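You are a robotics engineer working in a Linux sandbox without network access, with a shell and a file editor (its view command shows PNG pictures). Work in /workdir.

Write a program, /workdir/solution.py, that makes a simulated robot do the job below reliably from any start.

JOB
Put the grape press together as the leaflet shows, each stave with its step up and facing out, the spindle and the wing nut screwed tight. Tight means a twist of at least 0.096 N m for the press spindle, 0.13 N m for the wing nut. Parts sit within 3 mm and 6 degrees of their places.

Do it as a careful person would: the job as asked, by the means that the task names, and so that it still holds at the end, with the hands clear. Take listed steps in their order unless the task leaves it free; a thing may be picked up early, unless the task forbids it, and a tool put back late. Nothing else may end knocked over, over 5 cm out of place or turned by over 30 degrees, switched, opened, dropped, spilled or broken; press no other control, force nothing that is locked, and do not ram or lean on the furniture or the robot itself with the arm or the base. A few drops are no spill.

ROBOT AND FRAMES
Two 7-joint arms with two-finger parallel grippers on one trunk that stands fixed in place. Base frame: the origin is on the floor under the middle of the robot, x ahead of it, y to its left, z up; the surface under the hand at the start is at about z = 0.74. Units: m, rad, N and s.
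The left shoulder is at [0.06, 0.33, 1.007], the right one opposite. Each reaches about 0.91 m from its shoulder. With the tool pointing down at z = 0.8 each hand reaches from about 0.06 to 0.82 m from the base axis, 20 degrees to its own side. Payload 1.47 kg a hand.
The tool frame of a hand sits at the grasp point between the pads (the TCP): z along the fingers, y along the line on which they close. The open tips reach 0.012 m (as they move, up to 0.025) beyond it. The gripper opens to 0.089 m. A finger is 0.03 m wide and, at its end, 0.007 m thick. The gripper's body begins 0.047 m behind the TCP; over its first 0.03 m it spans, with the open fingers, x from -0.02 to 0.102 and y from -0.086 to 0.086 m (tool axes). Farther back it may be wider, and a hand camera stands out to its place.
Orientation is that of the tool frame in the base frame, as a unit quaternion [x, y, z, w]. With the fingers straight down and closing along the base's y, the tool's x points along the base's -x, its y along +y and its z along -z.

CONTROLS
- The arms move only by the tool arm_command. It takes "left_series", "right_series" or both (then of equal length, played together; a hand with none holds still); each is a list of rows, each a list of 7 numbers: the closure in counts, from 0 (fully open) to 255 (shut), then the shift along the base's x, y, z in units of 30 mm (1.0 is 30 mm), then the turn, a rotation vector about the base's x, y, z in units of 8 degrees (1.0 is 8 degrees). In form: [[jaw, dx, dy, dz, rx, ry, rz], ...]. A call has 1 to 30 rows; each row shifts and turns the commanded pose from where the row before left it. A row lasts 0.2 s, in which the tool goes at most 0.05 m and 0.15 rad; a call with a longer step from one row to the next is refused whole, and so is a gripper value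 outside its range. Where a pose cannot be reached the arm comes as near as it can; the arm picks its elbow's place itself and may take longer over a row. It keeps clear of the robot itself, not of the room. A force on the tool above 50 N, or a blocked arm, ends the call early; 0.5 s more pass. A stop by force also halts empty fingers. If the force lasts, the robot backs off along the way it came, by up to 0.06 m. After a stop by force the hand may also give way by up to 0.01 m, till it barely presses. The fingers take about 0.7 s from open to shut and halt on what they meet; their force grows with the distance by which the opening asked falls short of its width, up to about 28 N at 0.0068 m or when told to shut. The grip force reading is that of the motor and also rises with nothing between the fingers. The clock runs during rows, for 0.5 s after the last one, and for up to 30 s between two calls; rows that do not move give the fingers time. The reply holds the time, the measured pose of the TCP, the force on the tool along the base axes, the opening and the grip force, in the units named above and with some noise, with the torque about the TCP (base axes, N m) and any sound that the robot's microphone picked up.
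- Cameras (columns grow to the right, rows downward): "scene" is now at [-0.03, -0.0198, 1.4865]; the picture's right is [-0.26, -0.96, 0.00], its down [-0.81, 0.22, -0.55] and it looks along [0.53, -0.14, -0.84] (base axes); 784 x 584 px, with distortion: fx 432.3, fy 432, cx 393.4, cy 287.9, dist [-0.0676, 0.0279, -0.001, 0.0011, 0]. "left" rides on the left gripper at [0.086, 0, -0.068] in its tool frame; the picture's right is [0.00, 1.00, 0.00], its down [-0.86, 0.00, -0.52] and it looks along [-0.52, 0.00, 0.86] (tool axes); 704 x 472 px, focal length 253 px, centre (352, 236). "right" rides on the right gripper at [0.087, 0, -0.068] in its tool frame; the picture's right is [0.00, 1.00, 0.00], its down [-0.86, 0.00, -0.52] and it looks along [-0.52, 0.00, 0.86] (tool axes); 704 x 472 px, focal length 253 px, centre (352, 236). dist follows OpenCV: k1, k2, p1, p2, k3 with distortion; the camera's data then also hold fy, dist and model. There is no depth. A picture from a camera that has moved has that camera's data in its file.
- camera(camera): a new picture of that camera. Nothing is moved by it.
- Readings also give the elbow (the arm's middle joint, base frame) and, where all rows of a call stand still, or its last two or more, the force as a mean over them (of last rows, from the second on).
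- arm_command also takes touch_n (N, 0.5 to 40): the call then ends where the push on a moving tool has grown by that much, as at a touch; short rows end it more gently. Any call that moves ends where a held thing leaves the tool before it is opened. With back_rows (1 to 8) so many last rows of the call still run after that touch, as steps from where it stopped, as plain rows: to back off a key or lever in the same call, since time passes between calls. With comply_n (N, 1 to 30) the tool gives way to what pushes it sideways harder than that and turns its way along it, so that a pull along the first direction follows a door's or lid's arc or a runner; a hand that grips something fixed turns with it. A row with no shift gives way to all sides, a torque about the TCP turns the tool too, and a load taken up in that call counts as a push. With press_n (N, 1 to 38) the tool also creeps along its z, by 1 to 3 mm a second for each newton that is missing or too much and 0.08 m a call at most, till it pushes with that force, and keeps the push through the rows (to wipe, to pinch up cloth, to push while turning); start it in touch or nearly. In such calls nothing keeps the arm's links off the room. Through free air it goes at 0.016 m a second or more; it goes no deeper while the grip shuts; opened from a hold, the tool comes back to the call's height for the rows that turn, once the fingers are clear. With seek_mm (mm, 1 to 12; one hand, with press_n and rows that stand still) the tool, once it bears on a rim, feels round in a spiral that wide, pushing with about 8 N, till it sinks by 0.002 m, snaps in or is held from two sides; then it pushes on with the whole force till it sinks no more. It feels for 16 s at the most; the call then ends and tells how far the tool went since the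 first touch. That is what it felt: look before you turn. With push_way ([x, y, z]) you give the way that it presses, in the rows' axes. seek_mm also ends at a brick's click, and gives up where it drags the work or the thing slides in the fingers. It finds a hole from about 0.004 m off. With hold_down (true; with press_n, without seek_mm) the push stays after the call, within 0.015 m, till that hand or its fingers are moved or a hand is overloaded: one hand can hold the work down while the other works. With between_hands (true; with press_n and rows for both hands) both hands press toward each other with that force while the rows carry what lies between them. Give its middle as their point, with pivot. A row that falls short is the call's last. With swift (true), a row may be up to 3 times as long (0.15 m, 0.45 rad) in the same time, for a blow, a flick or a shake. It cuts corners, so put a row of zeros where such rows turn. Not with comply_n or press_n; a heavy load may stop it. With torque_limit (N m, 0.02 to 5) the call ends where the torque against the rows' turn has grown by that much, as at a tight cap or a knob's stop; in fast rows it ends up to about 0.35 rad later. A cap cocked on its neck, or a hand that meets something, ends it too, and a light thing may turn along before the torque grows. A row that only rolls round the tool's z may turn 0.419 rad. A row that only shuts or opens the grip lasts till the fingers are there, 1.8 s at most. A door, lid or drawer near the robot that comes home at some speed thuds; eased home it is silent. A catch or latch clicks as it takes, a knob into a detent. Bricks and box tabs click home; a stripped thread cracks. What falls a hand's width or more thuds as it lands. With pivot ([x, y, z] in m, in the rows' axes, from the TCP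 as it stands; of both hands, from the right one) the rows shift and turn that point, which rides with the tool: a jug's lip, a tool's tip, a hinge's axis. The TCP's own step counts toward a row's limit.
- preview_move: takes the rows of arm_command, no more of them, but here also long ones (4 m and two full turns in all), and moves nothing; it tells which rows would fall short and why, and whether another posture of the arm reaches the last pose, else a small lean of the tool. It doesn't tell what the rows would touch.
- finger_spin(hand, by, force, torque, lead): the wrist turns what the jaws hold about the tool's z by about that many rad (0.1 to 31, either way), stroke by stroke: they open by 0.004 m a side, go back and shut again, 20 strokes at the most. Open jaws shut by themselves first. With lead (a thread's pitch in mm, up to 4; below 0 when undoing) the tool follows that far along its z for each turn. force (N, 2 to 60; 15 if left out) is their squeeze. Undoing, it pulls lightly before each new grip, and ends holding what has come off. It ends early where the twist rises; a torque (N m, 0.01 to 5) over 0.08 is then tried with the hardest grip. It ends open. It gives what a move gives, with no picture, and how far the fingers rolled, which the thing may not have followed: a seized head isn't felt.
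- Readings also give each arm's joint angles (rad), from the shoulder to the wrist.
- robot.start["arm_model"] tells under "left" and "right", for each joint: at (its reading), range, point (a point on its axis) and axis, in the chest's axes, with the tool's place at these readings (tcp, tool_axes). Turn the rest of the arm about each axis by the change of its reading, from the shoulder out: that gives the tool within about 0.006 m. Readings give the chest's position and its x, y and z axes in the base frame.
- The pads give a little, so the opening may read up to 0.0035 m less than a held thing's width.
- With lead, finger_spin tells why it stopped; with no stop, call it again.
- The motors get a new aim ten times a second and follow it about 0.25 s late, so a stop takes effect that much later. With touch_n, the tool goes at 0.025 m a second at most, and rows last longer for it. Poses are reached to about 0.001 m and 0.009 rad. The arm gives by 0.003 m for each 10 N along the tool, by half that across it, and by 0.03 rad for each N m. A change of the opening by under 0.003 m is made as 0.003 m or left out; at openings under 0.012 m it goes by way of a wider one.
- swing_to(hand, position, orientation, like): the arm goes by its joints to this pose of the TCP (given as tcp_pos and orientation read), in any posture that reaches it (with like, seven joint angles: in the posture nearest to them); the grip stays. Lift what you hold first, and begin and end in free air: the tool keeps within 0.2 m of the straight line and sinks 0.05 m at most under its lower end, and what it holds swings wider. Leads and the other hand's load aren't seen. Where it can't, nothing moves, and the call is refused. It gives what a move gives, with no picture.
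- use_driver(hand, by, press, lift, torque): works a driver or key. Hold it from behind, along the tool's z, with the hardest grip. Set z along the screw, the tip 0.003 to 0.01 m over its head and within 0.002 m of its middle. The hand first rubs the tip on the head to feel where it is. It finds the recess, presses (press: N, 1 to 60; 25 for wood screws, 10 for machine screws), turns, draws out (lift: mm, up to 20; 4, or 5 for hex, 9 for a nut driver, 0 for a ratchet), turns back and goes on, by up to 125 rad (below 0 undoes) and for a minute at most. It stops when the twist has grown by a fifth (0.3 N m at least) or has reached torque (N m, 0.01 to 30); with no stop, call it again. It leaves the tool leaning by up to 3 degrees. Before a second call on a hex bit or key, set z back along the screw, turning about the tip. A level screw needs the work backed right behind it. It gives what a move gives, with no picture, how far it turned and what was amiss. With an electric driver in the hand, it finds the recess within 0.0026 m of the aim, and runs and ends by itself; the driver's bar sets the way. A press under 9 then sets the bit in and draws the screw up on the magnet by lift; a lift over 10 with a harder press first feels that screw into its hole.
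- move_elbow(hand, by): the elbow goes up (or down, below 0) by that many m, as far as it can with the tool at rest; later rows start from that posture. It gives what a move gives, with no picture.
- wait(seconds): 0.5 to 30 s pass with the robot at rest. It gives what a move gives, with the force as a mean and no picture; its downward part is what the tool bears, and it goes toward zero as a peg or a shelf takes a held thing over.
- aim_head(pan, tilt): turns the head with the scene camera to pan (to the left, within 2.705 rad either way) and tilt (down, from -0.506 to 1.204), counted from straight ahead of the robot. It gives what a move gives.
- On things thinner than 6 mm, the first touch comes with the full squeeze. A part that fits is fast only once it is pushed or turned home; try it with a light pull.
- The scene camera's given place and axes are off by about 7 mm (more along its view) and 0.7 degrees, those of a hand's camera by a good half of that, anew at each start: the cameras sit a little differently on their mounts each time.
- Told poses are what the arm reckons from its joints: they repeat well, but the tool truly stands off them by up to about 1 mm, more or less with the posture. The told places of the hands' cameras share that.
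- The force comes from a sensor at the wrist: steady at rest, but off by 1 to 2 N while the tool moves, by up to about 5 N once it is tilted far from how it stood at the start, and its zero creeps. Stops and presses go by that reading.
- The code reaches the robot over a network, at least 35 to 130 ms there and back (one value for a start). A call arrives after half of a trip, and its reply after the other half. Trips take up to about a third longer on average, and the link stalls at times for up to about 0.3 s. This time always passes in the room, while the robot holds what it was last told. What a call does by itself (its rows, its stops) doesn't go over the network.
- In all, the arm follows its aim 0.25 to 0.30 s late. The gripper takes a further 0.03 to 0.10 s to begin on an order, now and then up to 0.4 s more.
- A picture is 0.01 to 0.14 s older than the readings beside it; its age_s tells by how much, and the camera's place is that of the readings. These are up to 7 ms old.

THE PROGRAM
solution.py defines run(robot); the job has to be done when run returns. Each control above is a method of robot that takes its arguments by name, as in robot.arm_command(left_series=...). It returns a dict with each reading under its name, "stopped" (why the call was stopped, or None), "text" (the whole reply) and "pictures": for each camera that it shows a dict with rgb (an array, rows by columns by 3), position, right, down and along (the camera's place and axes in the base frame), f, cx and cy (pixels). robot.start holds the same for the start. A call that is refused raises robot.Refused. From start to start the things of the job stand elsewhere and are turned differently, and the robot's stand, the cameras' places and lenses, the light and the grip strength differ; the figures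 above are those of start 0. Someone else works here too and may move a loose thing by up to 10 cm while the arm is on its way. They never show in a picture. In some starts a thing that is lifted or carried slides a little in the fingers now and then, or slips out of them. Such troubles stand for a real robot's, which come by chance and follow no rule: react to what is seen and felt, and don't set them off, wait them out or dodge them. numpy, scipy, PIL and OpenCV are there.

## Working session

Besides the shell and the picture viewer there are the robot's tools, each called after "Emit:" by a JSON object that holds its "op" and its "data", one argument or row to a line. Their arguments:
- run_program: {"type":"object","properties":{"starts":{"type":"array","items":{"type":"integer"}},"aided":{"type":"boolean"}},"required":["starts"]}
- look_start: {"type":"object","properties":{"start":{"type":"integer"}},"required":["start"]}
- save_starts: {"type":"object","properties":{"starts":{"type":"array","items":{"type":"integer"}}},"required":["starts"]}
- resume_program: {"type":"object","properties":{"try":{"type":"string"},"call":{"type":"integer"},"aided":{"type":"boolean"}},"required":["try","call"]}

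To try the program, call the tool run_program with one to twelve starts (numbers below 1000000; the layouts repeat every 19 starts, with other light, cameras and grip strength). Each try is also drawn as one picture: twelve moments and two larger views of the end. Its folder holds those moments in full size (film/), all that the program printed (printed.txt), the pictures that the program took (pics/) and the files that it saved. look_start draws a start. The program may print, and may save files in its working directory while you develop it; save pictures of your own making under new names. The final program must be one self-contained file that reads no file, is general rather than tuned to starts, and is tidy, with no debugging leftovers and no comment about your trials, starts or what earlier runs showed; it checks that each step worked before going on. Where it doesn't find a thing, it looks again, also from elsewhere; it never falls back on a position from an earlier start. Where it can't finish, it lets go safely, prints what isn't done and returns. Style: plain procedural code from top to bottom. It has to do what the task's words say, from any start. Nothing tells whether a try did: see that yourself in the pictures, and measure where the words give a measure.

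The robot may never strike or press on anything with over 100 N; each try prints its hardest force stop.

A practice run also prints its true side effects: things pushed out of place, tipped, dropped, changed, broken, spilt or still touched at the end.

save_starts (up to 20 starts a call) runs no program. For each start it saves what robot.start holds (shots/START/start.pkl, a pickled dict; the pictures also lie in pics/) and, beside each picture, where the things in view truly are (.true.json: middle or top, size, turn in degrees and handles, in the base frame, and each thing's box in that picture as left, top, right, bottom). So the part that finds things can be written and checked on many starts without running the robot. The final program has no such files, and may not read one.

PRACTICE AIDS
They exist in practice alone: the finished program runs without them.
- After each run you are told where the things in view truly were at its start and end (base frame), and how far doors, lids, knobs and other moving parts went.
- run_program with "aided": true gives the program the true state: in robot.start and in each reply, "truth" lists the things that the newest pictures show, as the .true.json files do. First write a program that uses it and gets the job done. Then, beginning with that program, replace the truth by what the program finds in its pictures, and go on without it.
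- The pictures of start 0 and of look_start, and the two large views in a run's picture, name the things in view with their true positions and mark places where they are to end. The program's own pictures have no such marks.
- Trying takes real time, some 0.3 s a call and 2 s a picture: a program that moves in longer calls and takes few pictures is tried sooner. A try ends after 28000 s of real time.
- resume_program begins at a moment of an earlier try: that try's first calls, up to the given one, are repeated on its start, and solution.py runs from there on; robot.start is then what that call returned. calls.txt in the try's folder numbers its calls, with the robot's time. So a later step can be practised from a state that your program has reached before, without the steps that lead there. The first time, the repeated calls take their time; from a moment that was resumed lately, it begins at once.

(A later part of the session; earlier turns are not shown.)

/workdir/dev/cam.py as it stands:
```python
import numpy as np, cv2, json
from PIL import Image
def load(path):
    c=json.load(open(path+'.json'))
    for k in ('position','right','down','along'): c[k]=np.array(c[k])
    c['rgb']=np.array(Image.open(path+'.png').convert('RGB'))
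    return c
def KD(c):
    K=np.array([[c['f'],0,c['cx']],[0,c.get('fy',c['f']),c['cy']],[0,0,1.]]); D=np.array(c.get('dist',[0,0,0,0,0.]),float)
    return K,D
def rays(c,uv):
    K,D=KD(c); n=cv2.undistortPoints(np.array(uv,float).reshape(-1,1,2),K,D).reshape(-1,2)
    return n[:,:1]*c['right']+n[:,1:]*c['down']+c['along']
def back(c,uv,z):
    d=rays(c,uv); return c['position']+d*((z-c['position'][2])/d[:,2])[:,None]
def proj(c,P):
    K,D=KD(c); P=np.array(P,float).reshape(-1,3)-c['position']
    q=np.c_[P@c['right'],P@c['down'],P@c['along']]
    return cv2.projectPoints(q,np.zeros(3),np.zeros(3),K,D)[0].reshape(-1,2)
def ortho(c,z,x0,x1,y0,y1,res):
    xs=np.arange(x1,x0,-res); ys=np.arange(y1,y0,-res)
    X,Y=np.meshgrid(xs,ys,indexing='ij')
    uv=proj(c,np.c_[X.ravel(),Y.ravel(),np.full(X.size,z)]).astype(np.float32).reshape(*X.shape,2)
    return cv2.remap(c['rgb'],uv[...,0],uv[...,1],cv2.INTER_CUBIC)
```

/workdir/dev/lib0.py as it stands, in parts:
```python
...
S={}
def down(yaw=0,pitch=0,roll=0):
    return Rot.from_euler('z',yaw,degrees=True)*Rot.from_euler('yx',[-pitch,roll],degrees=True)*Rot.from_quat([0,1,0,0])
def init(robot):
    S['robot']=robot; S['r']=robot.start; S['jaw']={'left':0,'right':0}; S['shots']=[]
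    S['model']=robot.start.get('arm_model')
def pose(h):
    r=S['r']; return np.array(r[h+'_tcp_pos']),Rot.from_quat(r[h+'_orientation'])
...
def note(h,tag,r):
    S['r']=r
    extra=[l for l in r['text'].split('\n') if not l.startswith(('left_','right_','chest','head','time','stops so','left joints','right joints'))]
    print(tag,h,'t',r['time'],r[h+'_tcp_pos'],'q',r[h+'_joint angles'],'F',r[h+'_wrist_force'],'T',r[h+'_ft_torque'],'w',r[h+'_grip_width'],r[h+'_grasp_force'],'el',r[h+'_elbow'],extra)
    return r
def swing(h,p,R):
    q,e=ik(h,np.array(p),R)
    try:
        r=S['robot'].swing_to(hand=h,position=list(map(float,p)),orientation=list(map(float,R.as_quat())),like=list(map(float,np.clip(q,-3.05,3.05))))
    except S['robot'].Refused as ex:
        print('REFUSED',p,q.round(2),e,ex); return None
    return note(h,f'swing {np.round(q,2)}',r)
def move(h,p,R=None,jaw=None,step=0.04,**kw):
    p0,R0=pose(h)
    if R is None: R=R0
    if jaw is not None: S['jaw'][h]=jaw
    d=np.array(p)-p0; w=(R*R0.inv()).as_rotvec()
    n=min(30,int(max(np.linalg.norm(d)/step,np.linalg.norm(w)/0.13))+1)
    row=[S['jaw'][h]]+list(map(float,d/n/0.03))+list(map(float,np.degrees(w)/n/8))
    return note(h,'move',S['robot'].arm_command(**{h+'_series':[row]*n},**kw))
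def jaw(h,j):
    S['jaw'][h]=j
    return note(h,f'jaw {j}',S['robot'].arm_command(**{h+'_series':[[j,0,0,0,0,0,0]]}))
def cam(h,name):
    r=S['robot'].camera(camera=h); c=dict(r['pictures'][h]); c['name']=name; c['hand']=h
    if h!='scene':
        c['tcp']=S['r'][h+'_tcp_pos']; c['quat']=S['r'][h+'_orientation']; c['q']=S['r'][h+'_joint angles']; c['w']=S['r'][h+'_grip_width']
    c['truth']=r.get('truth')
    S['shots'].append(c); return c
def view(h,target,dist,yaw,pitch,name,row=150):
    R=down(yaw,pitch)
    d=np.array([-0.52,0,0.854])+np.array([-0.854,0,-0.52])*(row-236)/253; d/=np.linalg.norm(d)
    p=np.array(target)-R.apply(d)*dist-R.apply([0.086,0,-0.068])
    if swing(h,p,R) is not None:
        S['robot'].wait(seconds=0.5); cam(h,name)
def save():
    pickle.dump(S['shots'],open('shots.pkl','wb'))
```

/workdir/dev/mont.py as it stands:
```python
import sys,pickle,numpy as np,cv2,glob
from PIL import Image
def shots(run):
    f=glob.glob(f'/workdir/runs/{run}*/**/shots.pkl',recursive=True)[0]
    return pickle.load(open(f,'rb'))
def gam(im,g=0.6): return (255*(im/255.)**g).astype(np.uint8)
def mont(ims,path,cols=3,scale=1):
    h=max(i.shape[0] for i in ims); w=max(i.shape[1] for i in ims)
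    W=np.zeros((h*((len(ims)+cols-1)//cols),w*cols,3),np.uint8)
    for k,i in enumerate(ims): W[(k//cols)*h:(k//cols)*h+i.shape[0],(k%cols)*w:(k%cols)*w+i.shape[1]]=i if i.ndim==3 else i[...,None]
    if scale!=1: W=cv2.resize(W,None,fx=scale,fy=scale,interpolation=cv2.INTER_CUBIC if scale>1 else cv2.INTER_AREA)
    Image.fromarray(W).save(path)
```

View /workdir/pics/a.png

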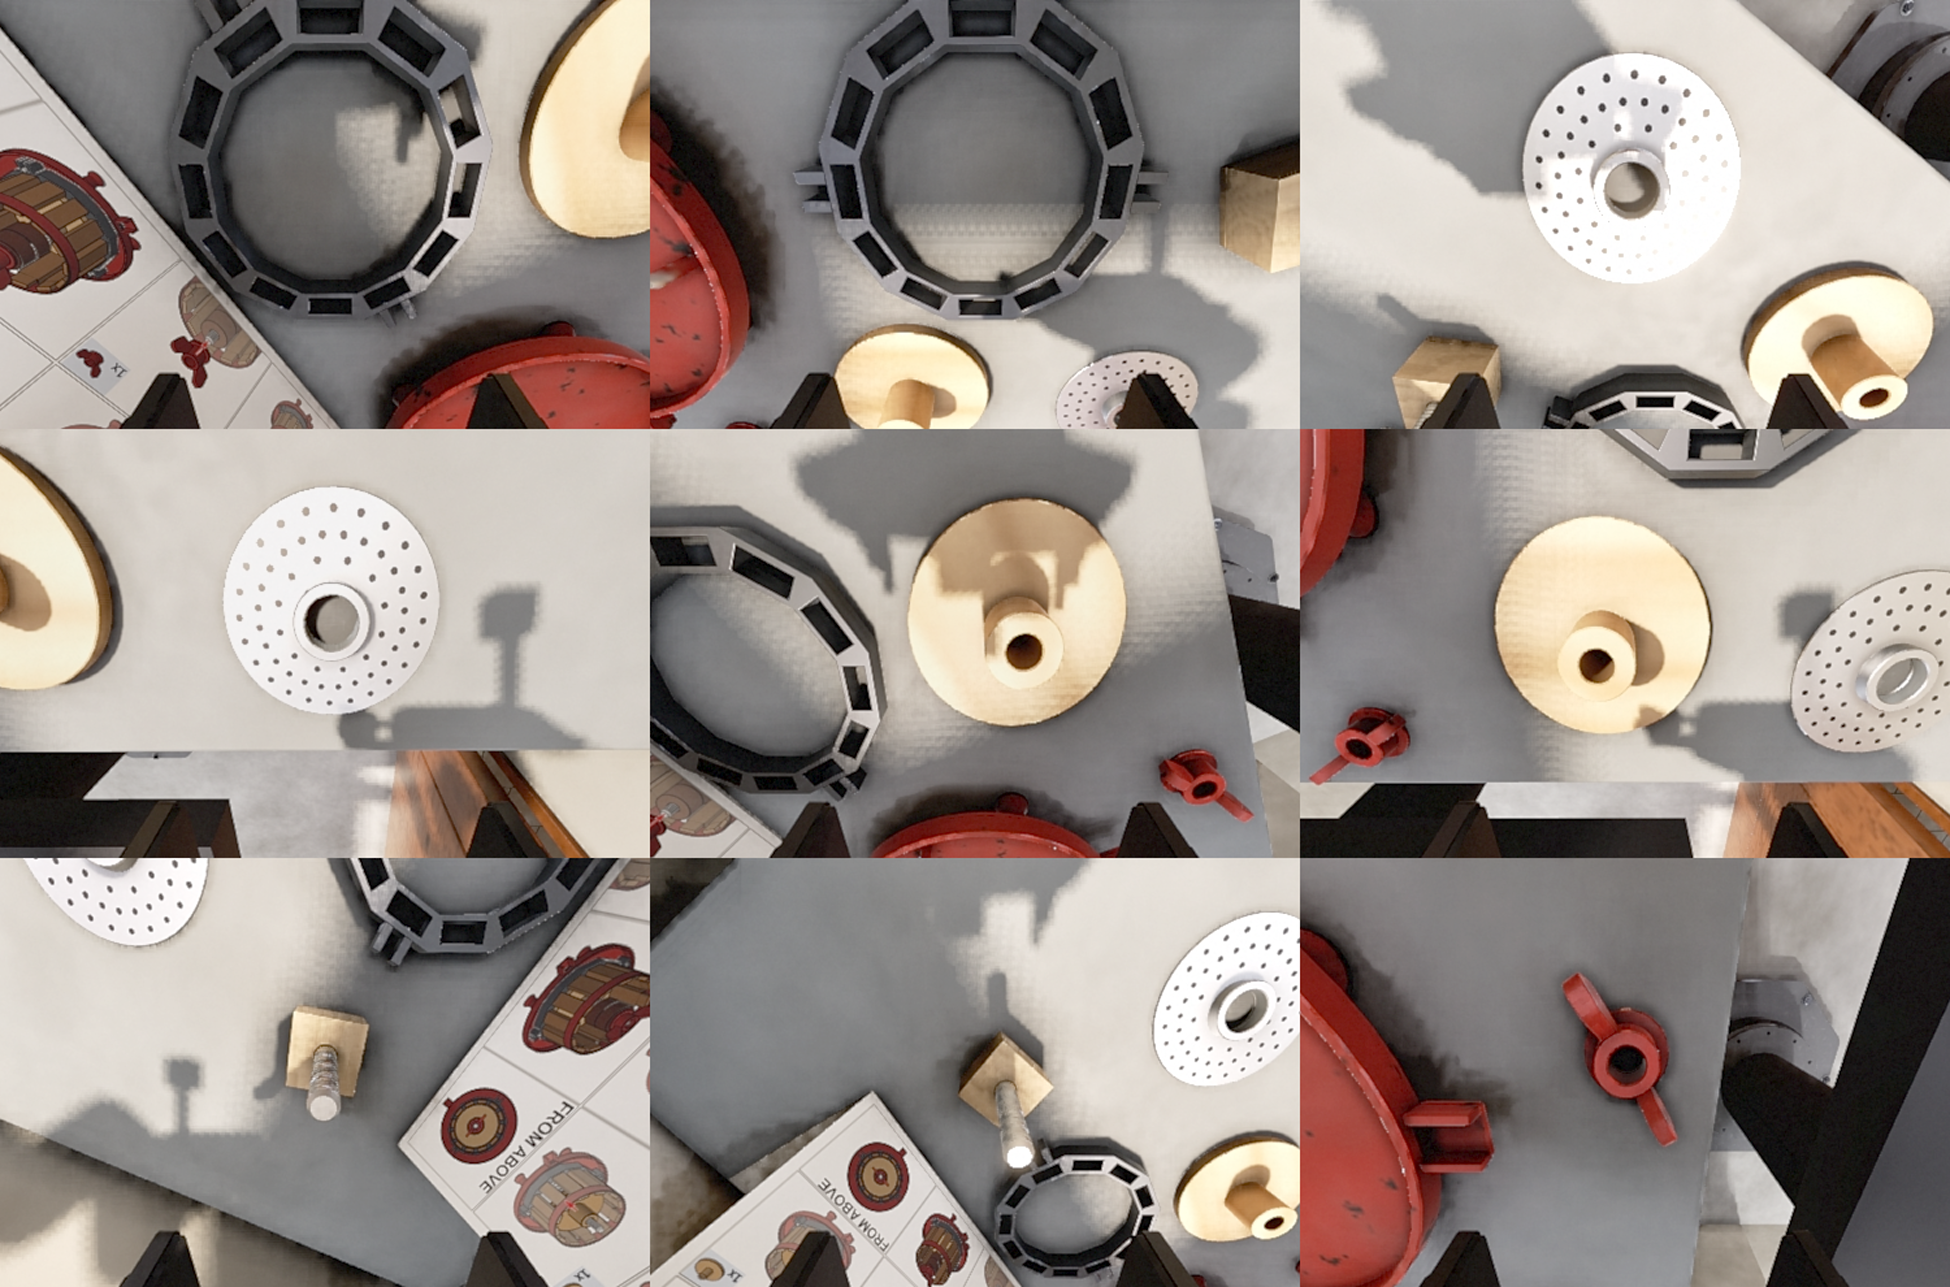

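View /workdir/pics/b.png

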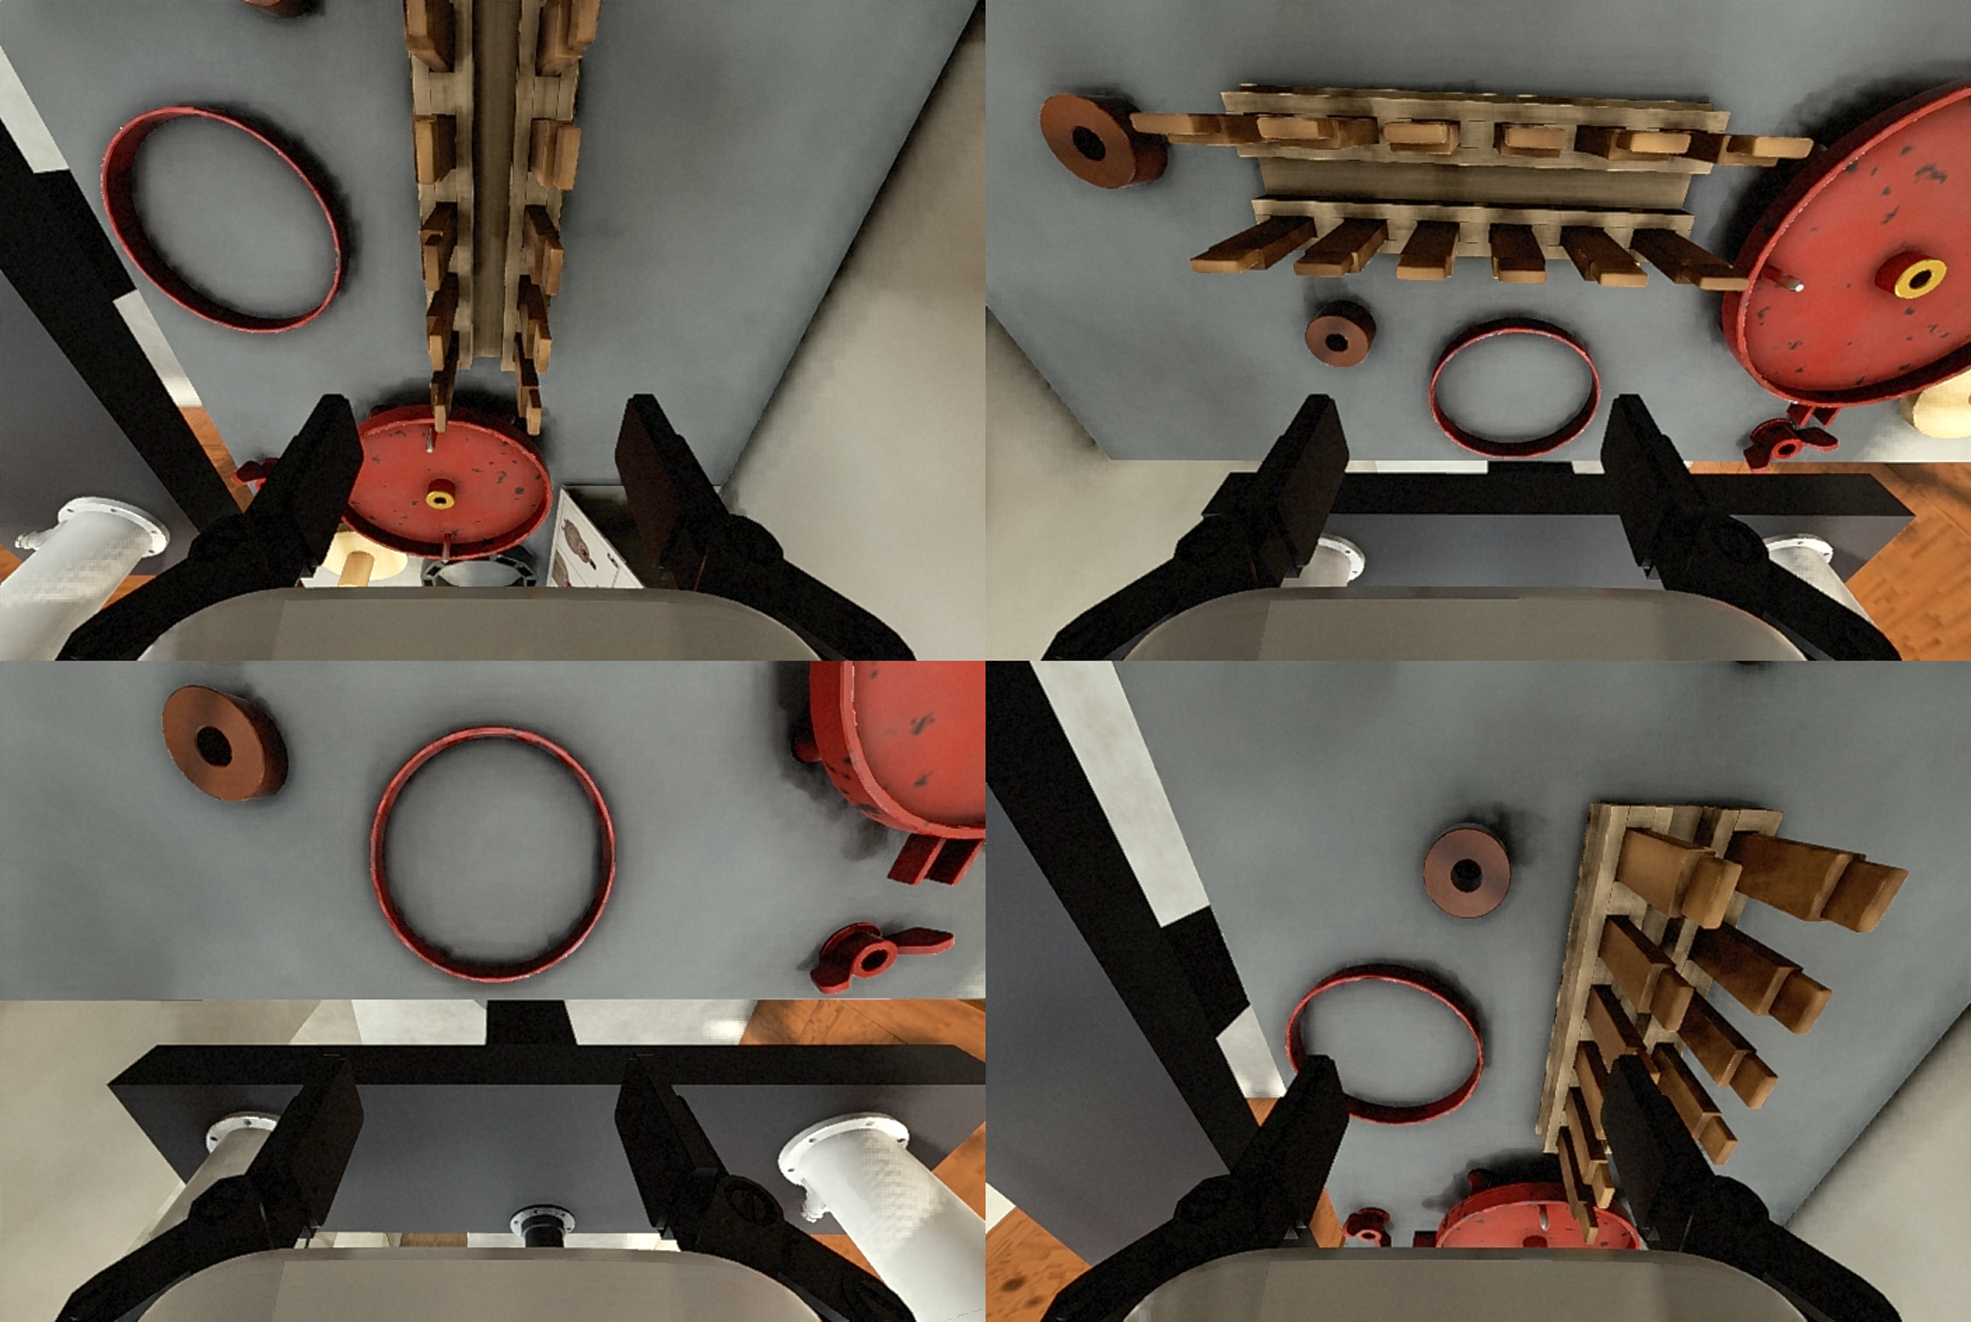

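```bash
cd /workdir; cat > dev/ba.py <<'E'
import sys; sys.path.insert(0,'/workdir/dev')
from mont import *
from cam import *
from scipy.spatial.transform import Rotation as Rot
from scipy.optimize import least_squares
def corr(c,m):
    R=np.c_[c['right'],c['down'],c['along']]
    u,_,vt=np.linalg.svd(R); R=u@vt
    R2=R@Rot.from_rotvec(m[3:6]).as_matrix()
    d=dict(c); d['position']=c['position']+R@m[:3]; d['right'],d['down'],d['along']=R2.T
    if len(m)>6: d['f']=c['f']*(1+m[6])
    return d
def feats(c):
    p=c['position']; H=0.25; res=0.0008; z=p[2]-H
    x0,x1,y0,y1=p[0]-0.3,p[0]+0.3,p[1]-0.3,p[1]+0.3
    im=ortho(c,z,x0,x1,y0,y1,res)
    g=gam(cv2.cvtColor(im,cv2.COLOR_RGB2GRAY),0.6)
    k,d=cv2.SIFT_create(contrastThreshold=0.015).detectAndCompute(g,None)
    pt=np.array([a.pt for a in k]); P=np.c_[x1-pt[:,1]*res,y1-pt[:,0]*res,np.full(len(pt),z)]
    uv=proj(c,P); ok=(uv[:,0]>5)&(uv[:,0]<699)&(uv[:,1]>5)&(uv[:,1]<280)
    return uv[ok],d[ok]
def gap(a,b,ua,ub):
    da,db=rays(a,ua),rays(b,ub); n=np.cross(da,db); n/=np.linalg.norm(n,axis=1)[:,None]
    w=b['position']-a['position']
    ta=np.einsum('ij,ij->i',np.cross(w,db),n)/np.linalg.norm(np.cross(da,db),axis=1)
    return n@w/np.abs(ta)*253,a['position']+da*ta[:,None]
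def calib(cs,nf=7):
    F=[feats(c) for c in cs]; M=[]
    for i in range(len(cs)):
        for j in range(i):
            if np.linalg.norm(cs[i]['position']-cs[j]['position'])>0.3: continue
            mm=cv2.BFMatcher().knnMatch(F[i][1],F[j][1],2)
            g=[(a.queryIdx,a.trainIdx) for a,b in mm if a.distance<0.7*b.distance]
            if not g: continue
            g=np.array(g); ua,ub=F[i][0][g[:,0]],F[j][0][g[:,1]]
            e,P=gap(cs[i],cs[j],ua,ub); ok=(abs(e)<15)&(P[:,2]>0.72)&(P[:,2]<0.95)
            if ok.sum()>2: M.append((i,j,ua[ok],ub[ok]))
    def res(m):
        cc=[corr(c,m) for c in cs]
        return np.r_[np.concatenate([gap(cc[i],cc[j],a,b)[0] for i,j,a,b in M]),m/np.array([.004]*3+[.008]*3+[0.01])[:len(m)]*0.3]
    r=least_squares(res,np.zeros(nf),loss='cauchy',f_scale=1.5,x_scale=0.003)
    r=least_squares(res,r.x,loss='cauchy',f_scale=0.4,x_scale=0.003)
    sd=np.sqrt(np.diag(np.linalg.inv(r.jac.T@r.jac)))*0.4
    print(len(r.fun),'med',np.median(abs(r.fun)),'m',(r.x*1000).round(2),'sd',(sd*1000).round(2))
    return r.x
if __name__=='__main__':
    s=shots(sys.argv[1]); out={}
    for h in ('right','left'):
        cs=[c for c in s if c['hand']==h]
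        calib(cs,7); out[h]=calib(cs,6)
        c=cs[0]; R=Rot.from_quat(c['quat']); print(R.inv().apply(c['position']-c['tcp']),R.inv().apply(c['along']),R.inv().apply(c['right']))
    pickle.dump(out,open('/workdir/dev/m0.pkl','wb'))
E
python3 dev/ba.py 003
```

```text
1720 med 0.31123250016038945 m [-1.26  1.18  6.21 -1.12 -1.44  0.03  1.08] sd [0.04 0.1  0.27 0.44 0.17 0.19 0.99]
1719 med 0.31317586965484373 m [-1.25  1.19  6.43 -0.99 -1.47  0.06] sd [0.04 0.1  0.19 0.42 0.17 0.18]
[ 0.08703392 -0.00048659 -0.0682    ] [-0.51814866 -0.00244311  0.8553    ] [-1.72001519e-04  1.00001969e+00  2.80000000e-03]
90 med 1.0392344418215114 m [ 2.51 -3.02 -0.82  2.37 -7.47  3.32  3.7 ] sd [0.36 3.29 5.13 2.56 1.47 0.95 4.49]
89 med 1.1117551140500128 m [ 2.44 -2.15 -0.66  4.53 -7.18  3.12] sd [0.36 2.99 4.89 1.88 1.44 1.14]
[ 0.08770022  0.00014272 -0.06880022] [-5.17305821e-01  1.15683674e-04  8.55805821e-01] [-3.28866202e-04  1.00000840e+00 -4.71133798e-04]
```

```bash
cd /workdir; cat > dev/meas.py <<'E'
import sys; sys.path.insert(0,'/workdir/dev')
from ba import *
def grid(c,ctr,half,res,g=0.6,step=0.01):
    im=gam(ortho(c,ctr[2],ctr[0]-half,ctr[0]+half,ctr[1]-half,ctr[1]+half,res),g).copy()
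    n=im.shape[0]
    for k in range(-int(half/step),int(half/step)+1):
        u=int(round((half+k*step)/res))
        for l in range(-int(half/step),int(half/step)+1):
            v=int(round((half+l*step)/res))
            cv2.circle(im,(u,v),1 if (k or l) else 3,(0,255,0) if (k%5 or l%5) else (0,255,255),-1)
    return im
E
python3 - <<'E'
import sys; sys.path.insert(0,'/workdir/dev')
from meas import *
s=shots('003'); m=pickle.load(open('dev/m0.pkl','rb'))
s=[corr(c,m[c['hand']]) for c in s[:-1]]
mont([grid(s[i],[0.545,-0.44,0.762],0.11,0.00022,0.5) for i in (8,9)],'pics/a.png',2)
E
```

```text
(no output)
```

View /workdir/pics/a.png

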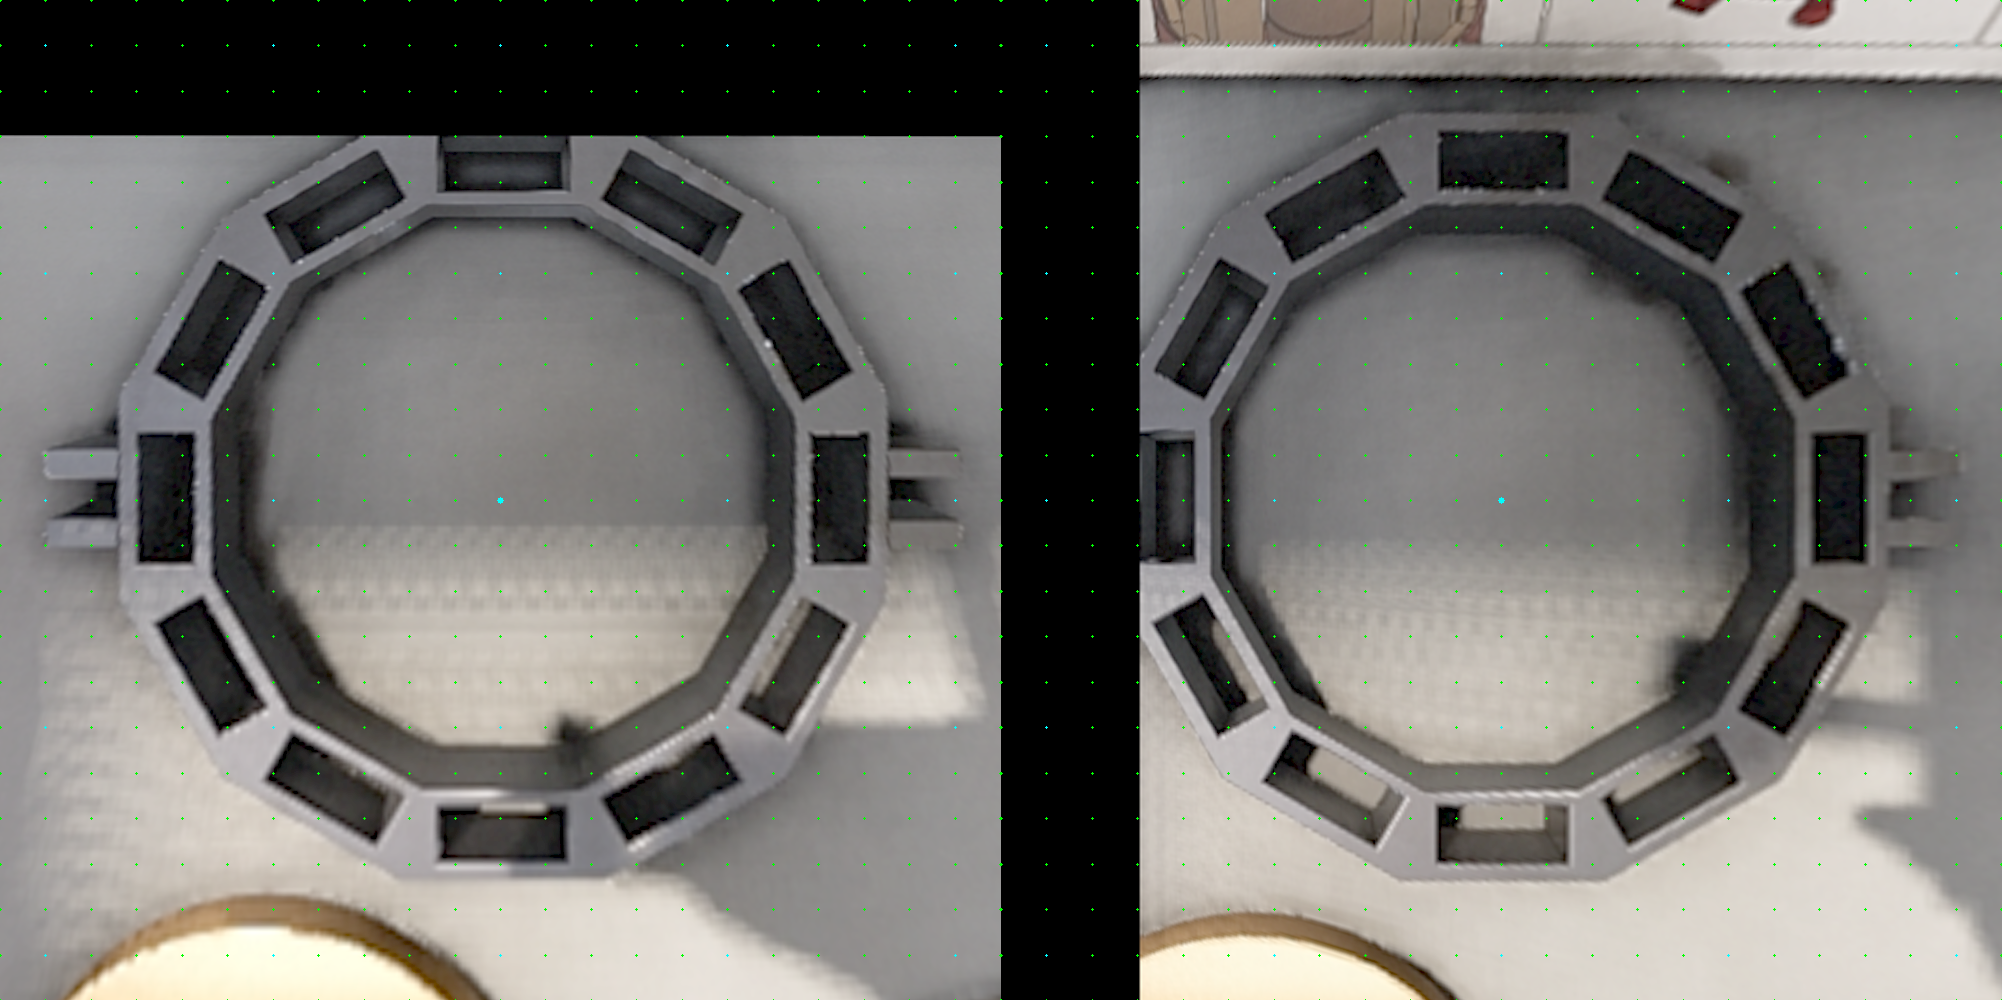

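```bash
cd /workdir; cat >> dev/meas.py <<'E'
from scipy.ndimage import map_coordinates
def circ(x,n=60):
    a=np.arange(n)*2*np.pi/n
    return np.c_[x[0]+x[3]*np.cos(a),x[1]+x[3]*np.sin(a),np.full(n,x[2])],np.c_[-np.sin(a),np.cos(a),0*a]
def edges(c,P,T,w):
    uv=proj(c,P); t=proj(c,P+T*1e-4)-uv; t/=np.linalg.norm(t,axis=1)[:,None]; n=np.c_[t[:,1],-t[:,0]]
    s=np.arange(-w-1,w+1.01,0.25); q=uv[:,None]+n[:,None]*s[None,:,None]
    if 'lin' not in c: c['lin']=cv2.GaussianBlur(c['rgb'].astype(np.float32),(0,0),0.6)
    v=cv2.remap(c['lin'],q[...,0].astype(np.float32),q[...,1].astype(np.float32),cv2.INTER_CUBIC)
    g=np.linalg.norm(v[:,4:]-v[:,:-4],axis=2); s=s[2:-2]
    k=(g*np.exp(-0.5*(s/w)**2)).argmax(1); kk=np.clip(k,1,len(s)-2); i=np.arange(len(k))
    a,b,d=g[i,kk-1],g[i,kk],g[i,kk+1]; off=s[kk]+0.25*np.clip(0.5*(a-d)/(a-2*b+d-1e-9),-1,1)
    ok=(k==kk)&(b>5)&(uv[:,0]>3)&(uv[:,0]<700)&(uv[:,1]>3)&(uv[:,1]<468)
    return uv+n*off[:,None],n,ok
def fit(cs,model,x,ws=(4,3,2,1.5,1.5),free=None,name=''):
    x=np.array(x,float); free=list(range(len(x))) if free is None else free
    for w in ws:
        E=[edges(c,*model(x),w) for c in cs]
        def res(y):
            z=x.copy(); z[free]=y; P=model(z)[0]
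            return np.concatenate([np.einsum('ij,ij->i',proj(c,P)-u,n)[ok] for c,(u,n,ok) in zip(cs,E)])
        r=least_squares(res,x[free],loss='cauchy',f_scale=max(0.3,w/5),x_scale=0.001); x[free]=r.x
    print(name,(x*1000).round(2),'n',len(r.fun),'med',np.median(abs(r.fun)).round(2))
    return x
def overlay(c,Ps,ctr,half,k=5,g=0.6):
    u=proj(c,ctr)[0]; x0,y0=max(0,int(u[0]-half)),max(0,int(u[1]-half))
    im=cv2.resize(gam(c['rgb'][y0:y0+2*half,x0:x0+2*half],g),None,fx=k,fy=k,interpolation=cv2.INTER_CUBIC)
    for P in Ps:
        for p in proj(c,P): cv2.circle(im,(int((p[0]-x0+0.5)*k),int((p[1]-y0+0.5)*k)),1,(0,255,0),-1)
    return im
E
python3 - <<'E'
import sys; sys.path.insert(0,'/workdir/dev')
from meas import *
s=shots('003'); m=pickle.load(open('dev/m0.pkl','rb'))
s=[corr(c,m[c['hand']]) for c in s[:-1]]
B=s[:7]
def tri(cs,uvs):
    A=0;b=0
    for c,uv in zip(cs,uvs):
        d=rays(c,[uv])[0]; d/=np.linalg.norm(d); M=np.eye(3)-np.outer(d,d); A=A+M; b=b+M@c['position']
    return np.linalg.solve(A,b)
p=tri([s[0],s[2],s[5],s[6]],[(473/1.4,220/1.4),((1483-985.6)/1.4,180/1.4),(465/1.4,(863-661)/1.4),((1514-985.6)/1.4,(864-661)/1.4)]);print(p)
b1=fit(B,circ,[*p,0.014],name='boss out'); b2=fit(B,circ,[*b1[:3],0.0065],ws=(2,1.5,1.5),name='boss in')
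p=tri([s[0],s[2],s[5]],[(552/1.4,359/1.4),((1287-985.6)/1.4,186/1.4),(467/1.4,(1082-661)/1.4)]);print(p)
p1=fit([s[i] for i in (0,1,2,5)],lambda x:circ(x,20),[*p,0.002],ws=(2,1.5,1.5),name='pin')
p=tri([s[0],s[2],s[6]],[(345/1.4,18/1.4),((1681-985.6)/1.4,185/1.4),((1512-985.6)/1.4,(1084-661)/1.4)]);print(p)
p2=fit([s[i] for i in (0,2,3,4,6)],lambda x:circ(x,20),[*p,0.002],ws=(2,1.5,1.5),name='pin')
r1=fit(B,circ,[*b1[:2],0.793,0.1125],name='rim out')
D=s[10:14]
d1=fit(D,circ,[0.357,-0.57,0.743,0.062],name='disc'); d2=fit(D,circ,[*d1[:2],0.756,0.02],name='collar out'); d3=fit(D,circ,[*d2[:3],0.015],ws=(2,1.5,1.5),name='collar in')
P=s[14:17]
p=tri([s[14],s[15]],[((1024-650)/1.3+100,(651-429)/1.3),((1596-1300)/1.3+100,(665-429)/1.3)]);print(p)
q1=fit(P,circ,[*p,0.0075],name='plate hole');q2=fit(P,circ,[*q1[:3],0.0165],name='hub out');q3=fit(P,circ,[*q1[:2],0.75,0.06],name='plate')
p=tri([s[17],s[19]],[((322)/1.3+100,(1107-858)/1.3),((1019-650)/1.3+100,(1157-858)/1.3)]);print(p)
t1=fit(s[17:20],circ,[*p,0.005],name='spindle top')
p=back(s[20],[((1627-1300)/1.3+100,(1067-858)/1.3)],0.775)[0]
n1=fit(s[20:23],circ,[*p,0.012],ws=(6,5,4,3,2,1.5),name='nut top');n2=fit(s[20:23],circ,[*n1[:3],0.0065],name='nut hole');n3=fit(s[20:23],circ,[*n1[:2],0.744,0.019],name='nut flange')
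h1=fit(s[26:29],circ,[0.373,0.066,0.76,0.0805],name='top hoop out');h2=fit(s[26:29],circ,[*h1[:3],0.0775],ws=(1.5,1.5),name='top hoop in')
k1=fit(s[29:32],circ,[0.45,0.214,0.77,0.024],ws=(6,5,4,3,2,1.5),name='block');k2=fit(s[29:32],circ,[*k1[:3],0.008],name='block hole')
C=lambda *xs:[circ(x)[0] for x in xs]
mont([overlay(s[2],C(b1,b2,p1,p2,r1),p2[:3],50),overlay(s[29],C(k1,k2),k1[:3],50),overlay(s[12],C(d1,d2,d3),d1[:3],50),overlay(s[14],C(q1,q2,q3),q1[:3],50),overlay(s[17],C(t1),t1[:3]-[0,0,0.04],50),overlay(s[20],C(n1,n2,n3),n1[:3],50),overlay(s[27],C(h1,h2),h1[:3]+[0,0.08,0],50),overlay(s[29],[],[0.539,0.227,0.84],50)],'pics/a.png',4)
E
```

```text
[ 0.51290759 -0.19084787  0.79522831]
boss out [ 512.78 -190.68  795.97   13.5 ] n 420 med 0.18
boss in [ 512.78 -190.69  796.12    6.82] n 420 med 0.24
[ 0.51261434 -0.10135887  0.80921135]
pin [ 512.94 -101.44  809.61    2.2 ] n 80 med 0.15
[ 0.51262462 -0.27962706  0.81022897]
pin [ 512.75 -279.86  809.56    2.2 ] n 100 med 0.18
rim out [ 512.93 -190.73  795.75  112.29] n 301 med 0.35
disc [ 357.23 -570.17  742.73   61.56] n 240 med 0.22
collar out [ 357.02 -570.46  754.5    20.34] n 213 med 0.23
collar in [ 357.   -570.49  754.9    15.22] n 240 med 0.23
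[ 0.38143472 -0.38332698  0.79357006]
plate hole [ 381.63 -383.73  795.67    8.8 ] n 180 med 0.19
hub out [ 381.62 -383.85  795.2    18.98] n 179 med 0.31
plate [ 381.72 -383.73  753.66   62.92] n 180 med 0.22
[ 0.54033611 -0.61505113  0.88651193]
spindle top [ 540.63 -615.23  886.66    6.08] n 180 med 0.2
nut top [ 312.37 -216.02  776.69   10.71] n 136 med 0.58
nut hole [ 312.81 -215.41  764.56    9.06] n 180 med 0.26
nut flange [ 312.46 -215.06  742.27   20.54] n 165 med 0.54
top hoop out [374.12  66.58 750.92  79.39] n 180 med 0.45
top hoop in [373.41  66.7  754.25  77.29] n 180 med 0.24
block [445.26 217.75 763.71  24.86] n 180 med 0.21
block hole [445.04 217.73 763.62   9.32] n 180 med 0.35
```

View /workdir/pics/a.png

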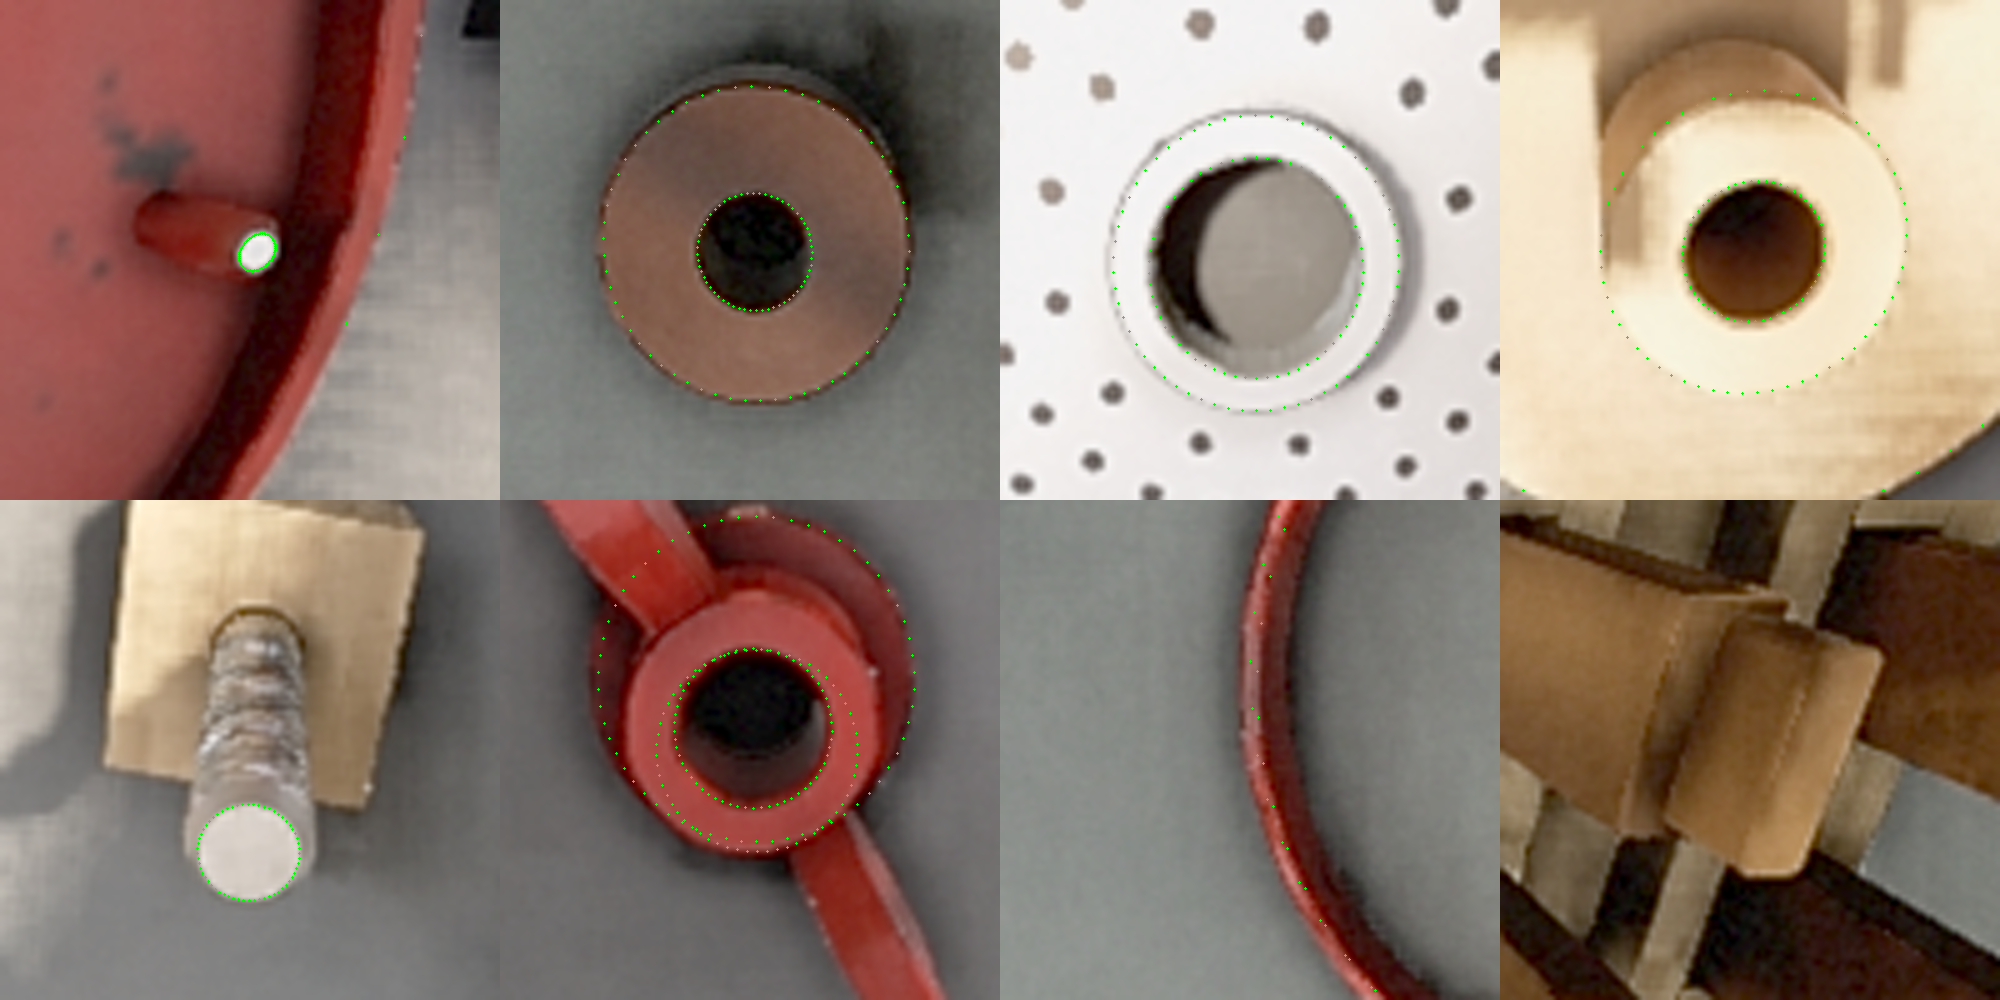

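```bash
cd /workdir; cat >> dev/lib0.py <<'E'
def width(h,w):
    return jaw(h,int(round(255*(1-w/0.0888))))
def rel(h,d,**kw):
    return move(h,pose(h)[0]+np.array(d),**kw)
def wait(h,s=0.6):
    return note(h,'wait',S['robot'].wait(seconds=s))
E
sed -i "s/    print(tag,h,'t'.*/    print(tag,h[0],r['time'],r[h+'_tcp_pos'],'F',r[h+'_wrist_force'],'T',r[h+'_ft_torque'],'w',r[h+'_grip_width'],r[h+'_grasp_force'],extra or '')/; s/f'swing {np.round(q,2)}'/'swing'/" dev/lib0.py
cat > dev/e2.py <<'E'
def run(robot):
    init(robot); h='right'
    swing('left',[0.35,0.2,1.08],down(-80))
    swing(h,[0.30,-0.33,0.85],down(90))
    for j in (40,80,120,160,200,230,255): jaw(h,j)
    move(h,[0.285,-0.30,0.78]); move(h,[0.285,-0.30,0.755],touch_n=3,step=0.002); wait(h); rel(h,[0,0,0.05])
    width(h,0.06)
    move(h,[0.3,-0.35,0.88])
    swing(h,[0.3571,-0.5703,0.85],down(90))
    move(h,[0.3571,-0.5703,0.769],down(90)); wait(h); jaw(h,255); wait(h); rel(h,[0,0,0.1]); wait(h); cam(h,'disc held')
    swing(h,[0.5128,-0.1907,0.87],down(90))
    move(h,[0.5128,-0.1907,0.832],down(90)); cam(h,'disc over')
    move(h,[0.5128,-0.1907,0.80],touch_n=4,step=0.002); wait(h)
    width(h,0.055); rel(h,[0,0,0.1]); cam(h,'disc placed')
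    width(h,0.04)
    swing(h,[0.5453-0.0744,-0.4404,0.87],down(90))
    move(h,[0.5453-0.0744,-0.4404,0.769],down(90)); wait(h); jaw(h,255); wait(h); cam(h,'hoop gripped');rel(h,[0,0,0.1]); wait(h); cam(h,'hoop held')
    move(h,[0.5128-0.0744,-0.1907,0.87],down(90))
    move(h,[0.5128-0.0744,-0.1907,0.845],down(90)); cam(h,'hoop over')
    move(h,[0.5128-0.0744,-0.1907,0.80],touch_n=4,step=0.002); wait(h)
    width(h,0.032); rel(h,[0,0,0.1]); cam(h,'hoop placed')
    width(h,0.088)
    swing(h,[0.35,-0.5,1.1],down(90))
    B=[0.5128,-0.1907,0.80]
    for yaw in (0,60,120,180,-120):
        view('left',B,0.2,yaw,0,'base')
    view('left',B,0.16,90,-15,'base')
    move('left',pose('left')[0]+[0,0,0.1])
    for yaw in (90,0,-90):
        view('left',[0.53,-0.023,0.85],0.12,yaw,0,'stave',row=200)
    save()
E
cat dev/lib0.py dev/e2.py > solution.py
```

```text
(no output)
```

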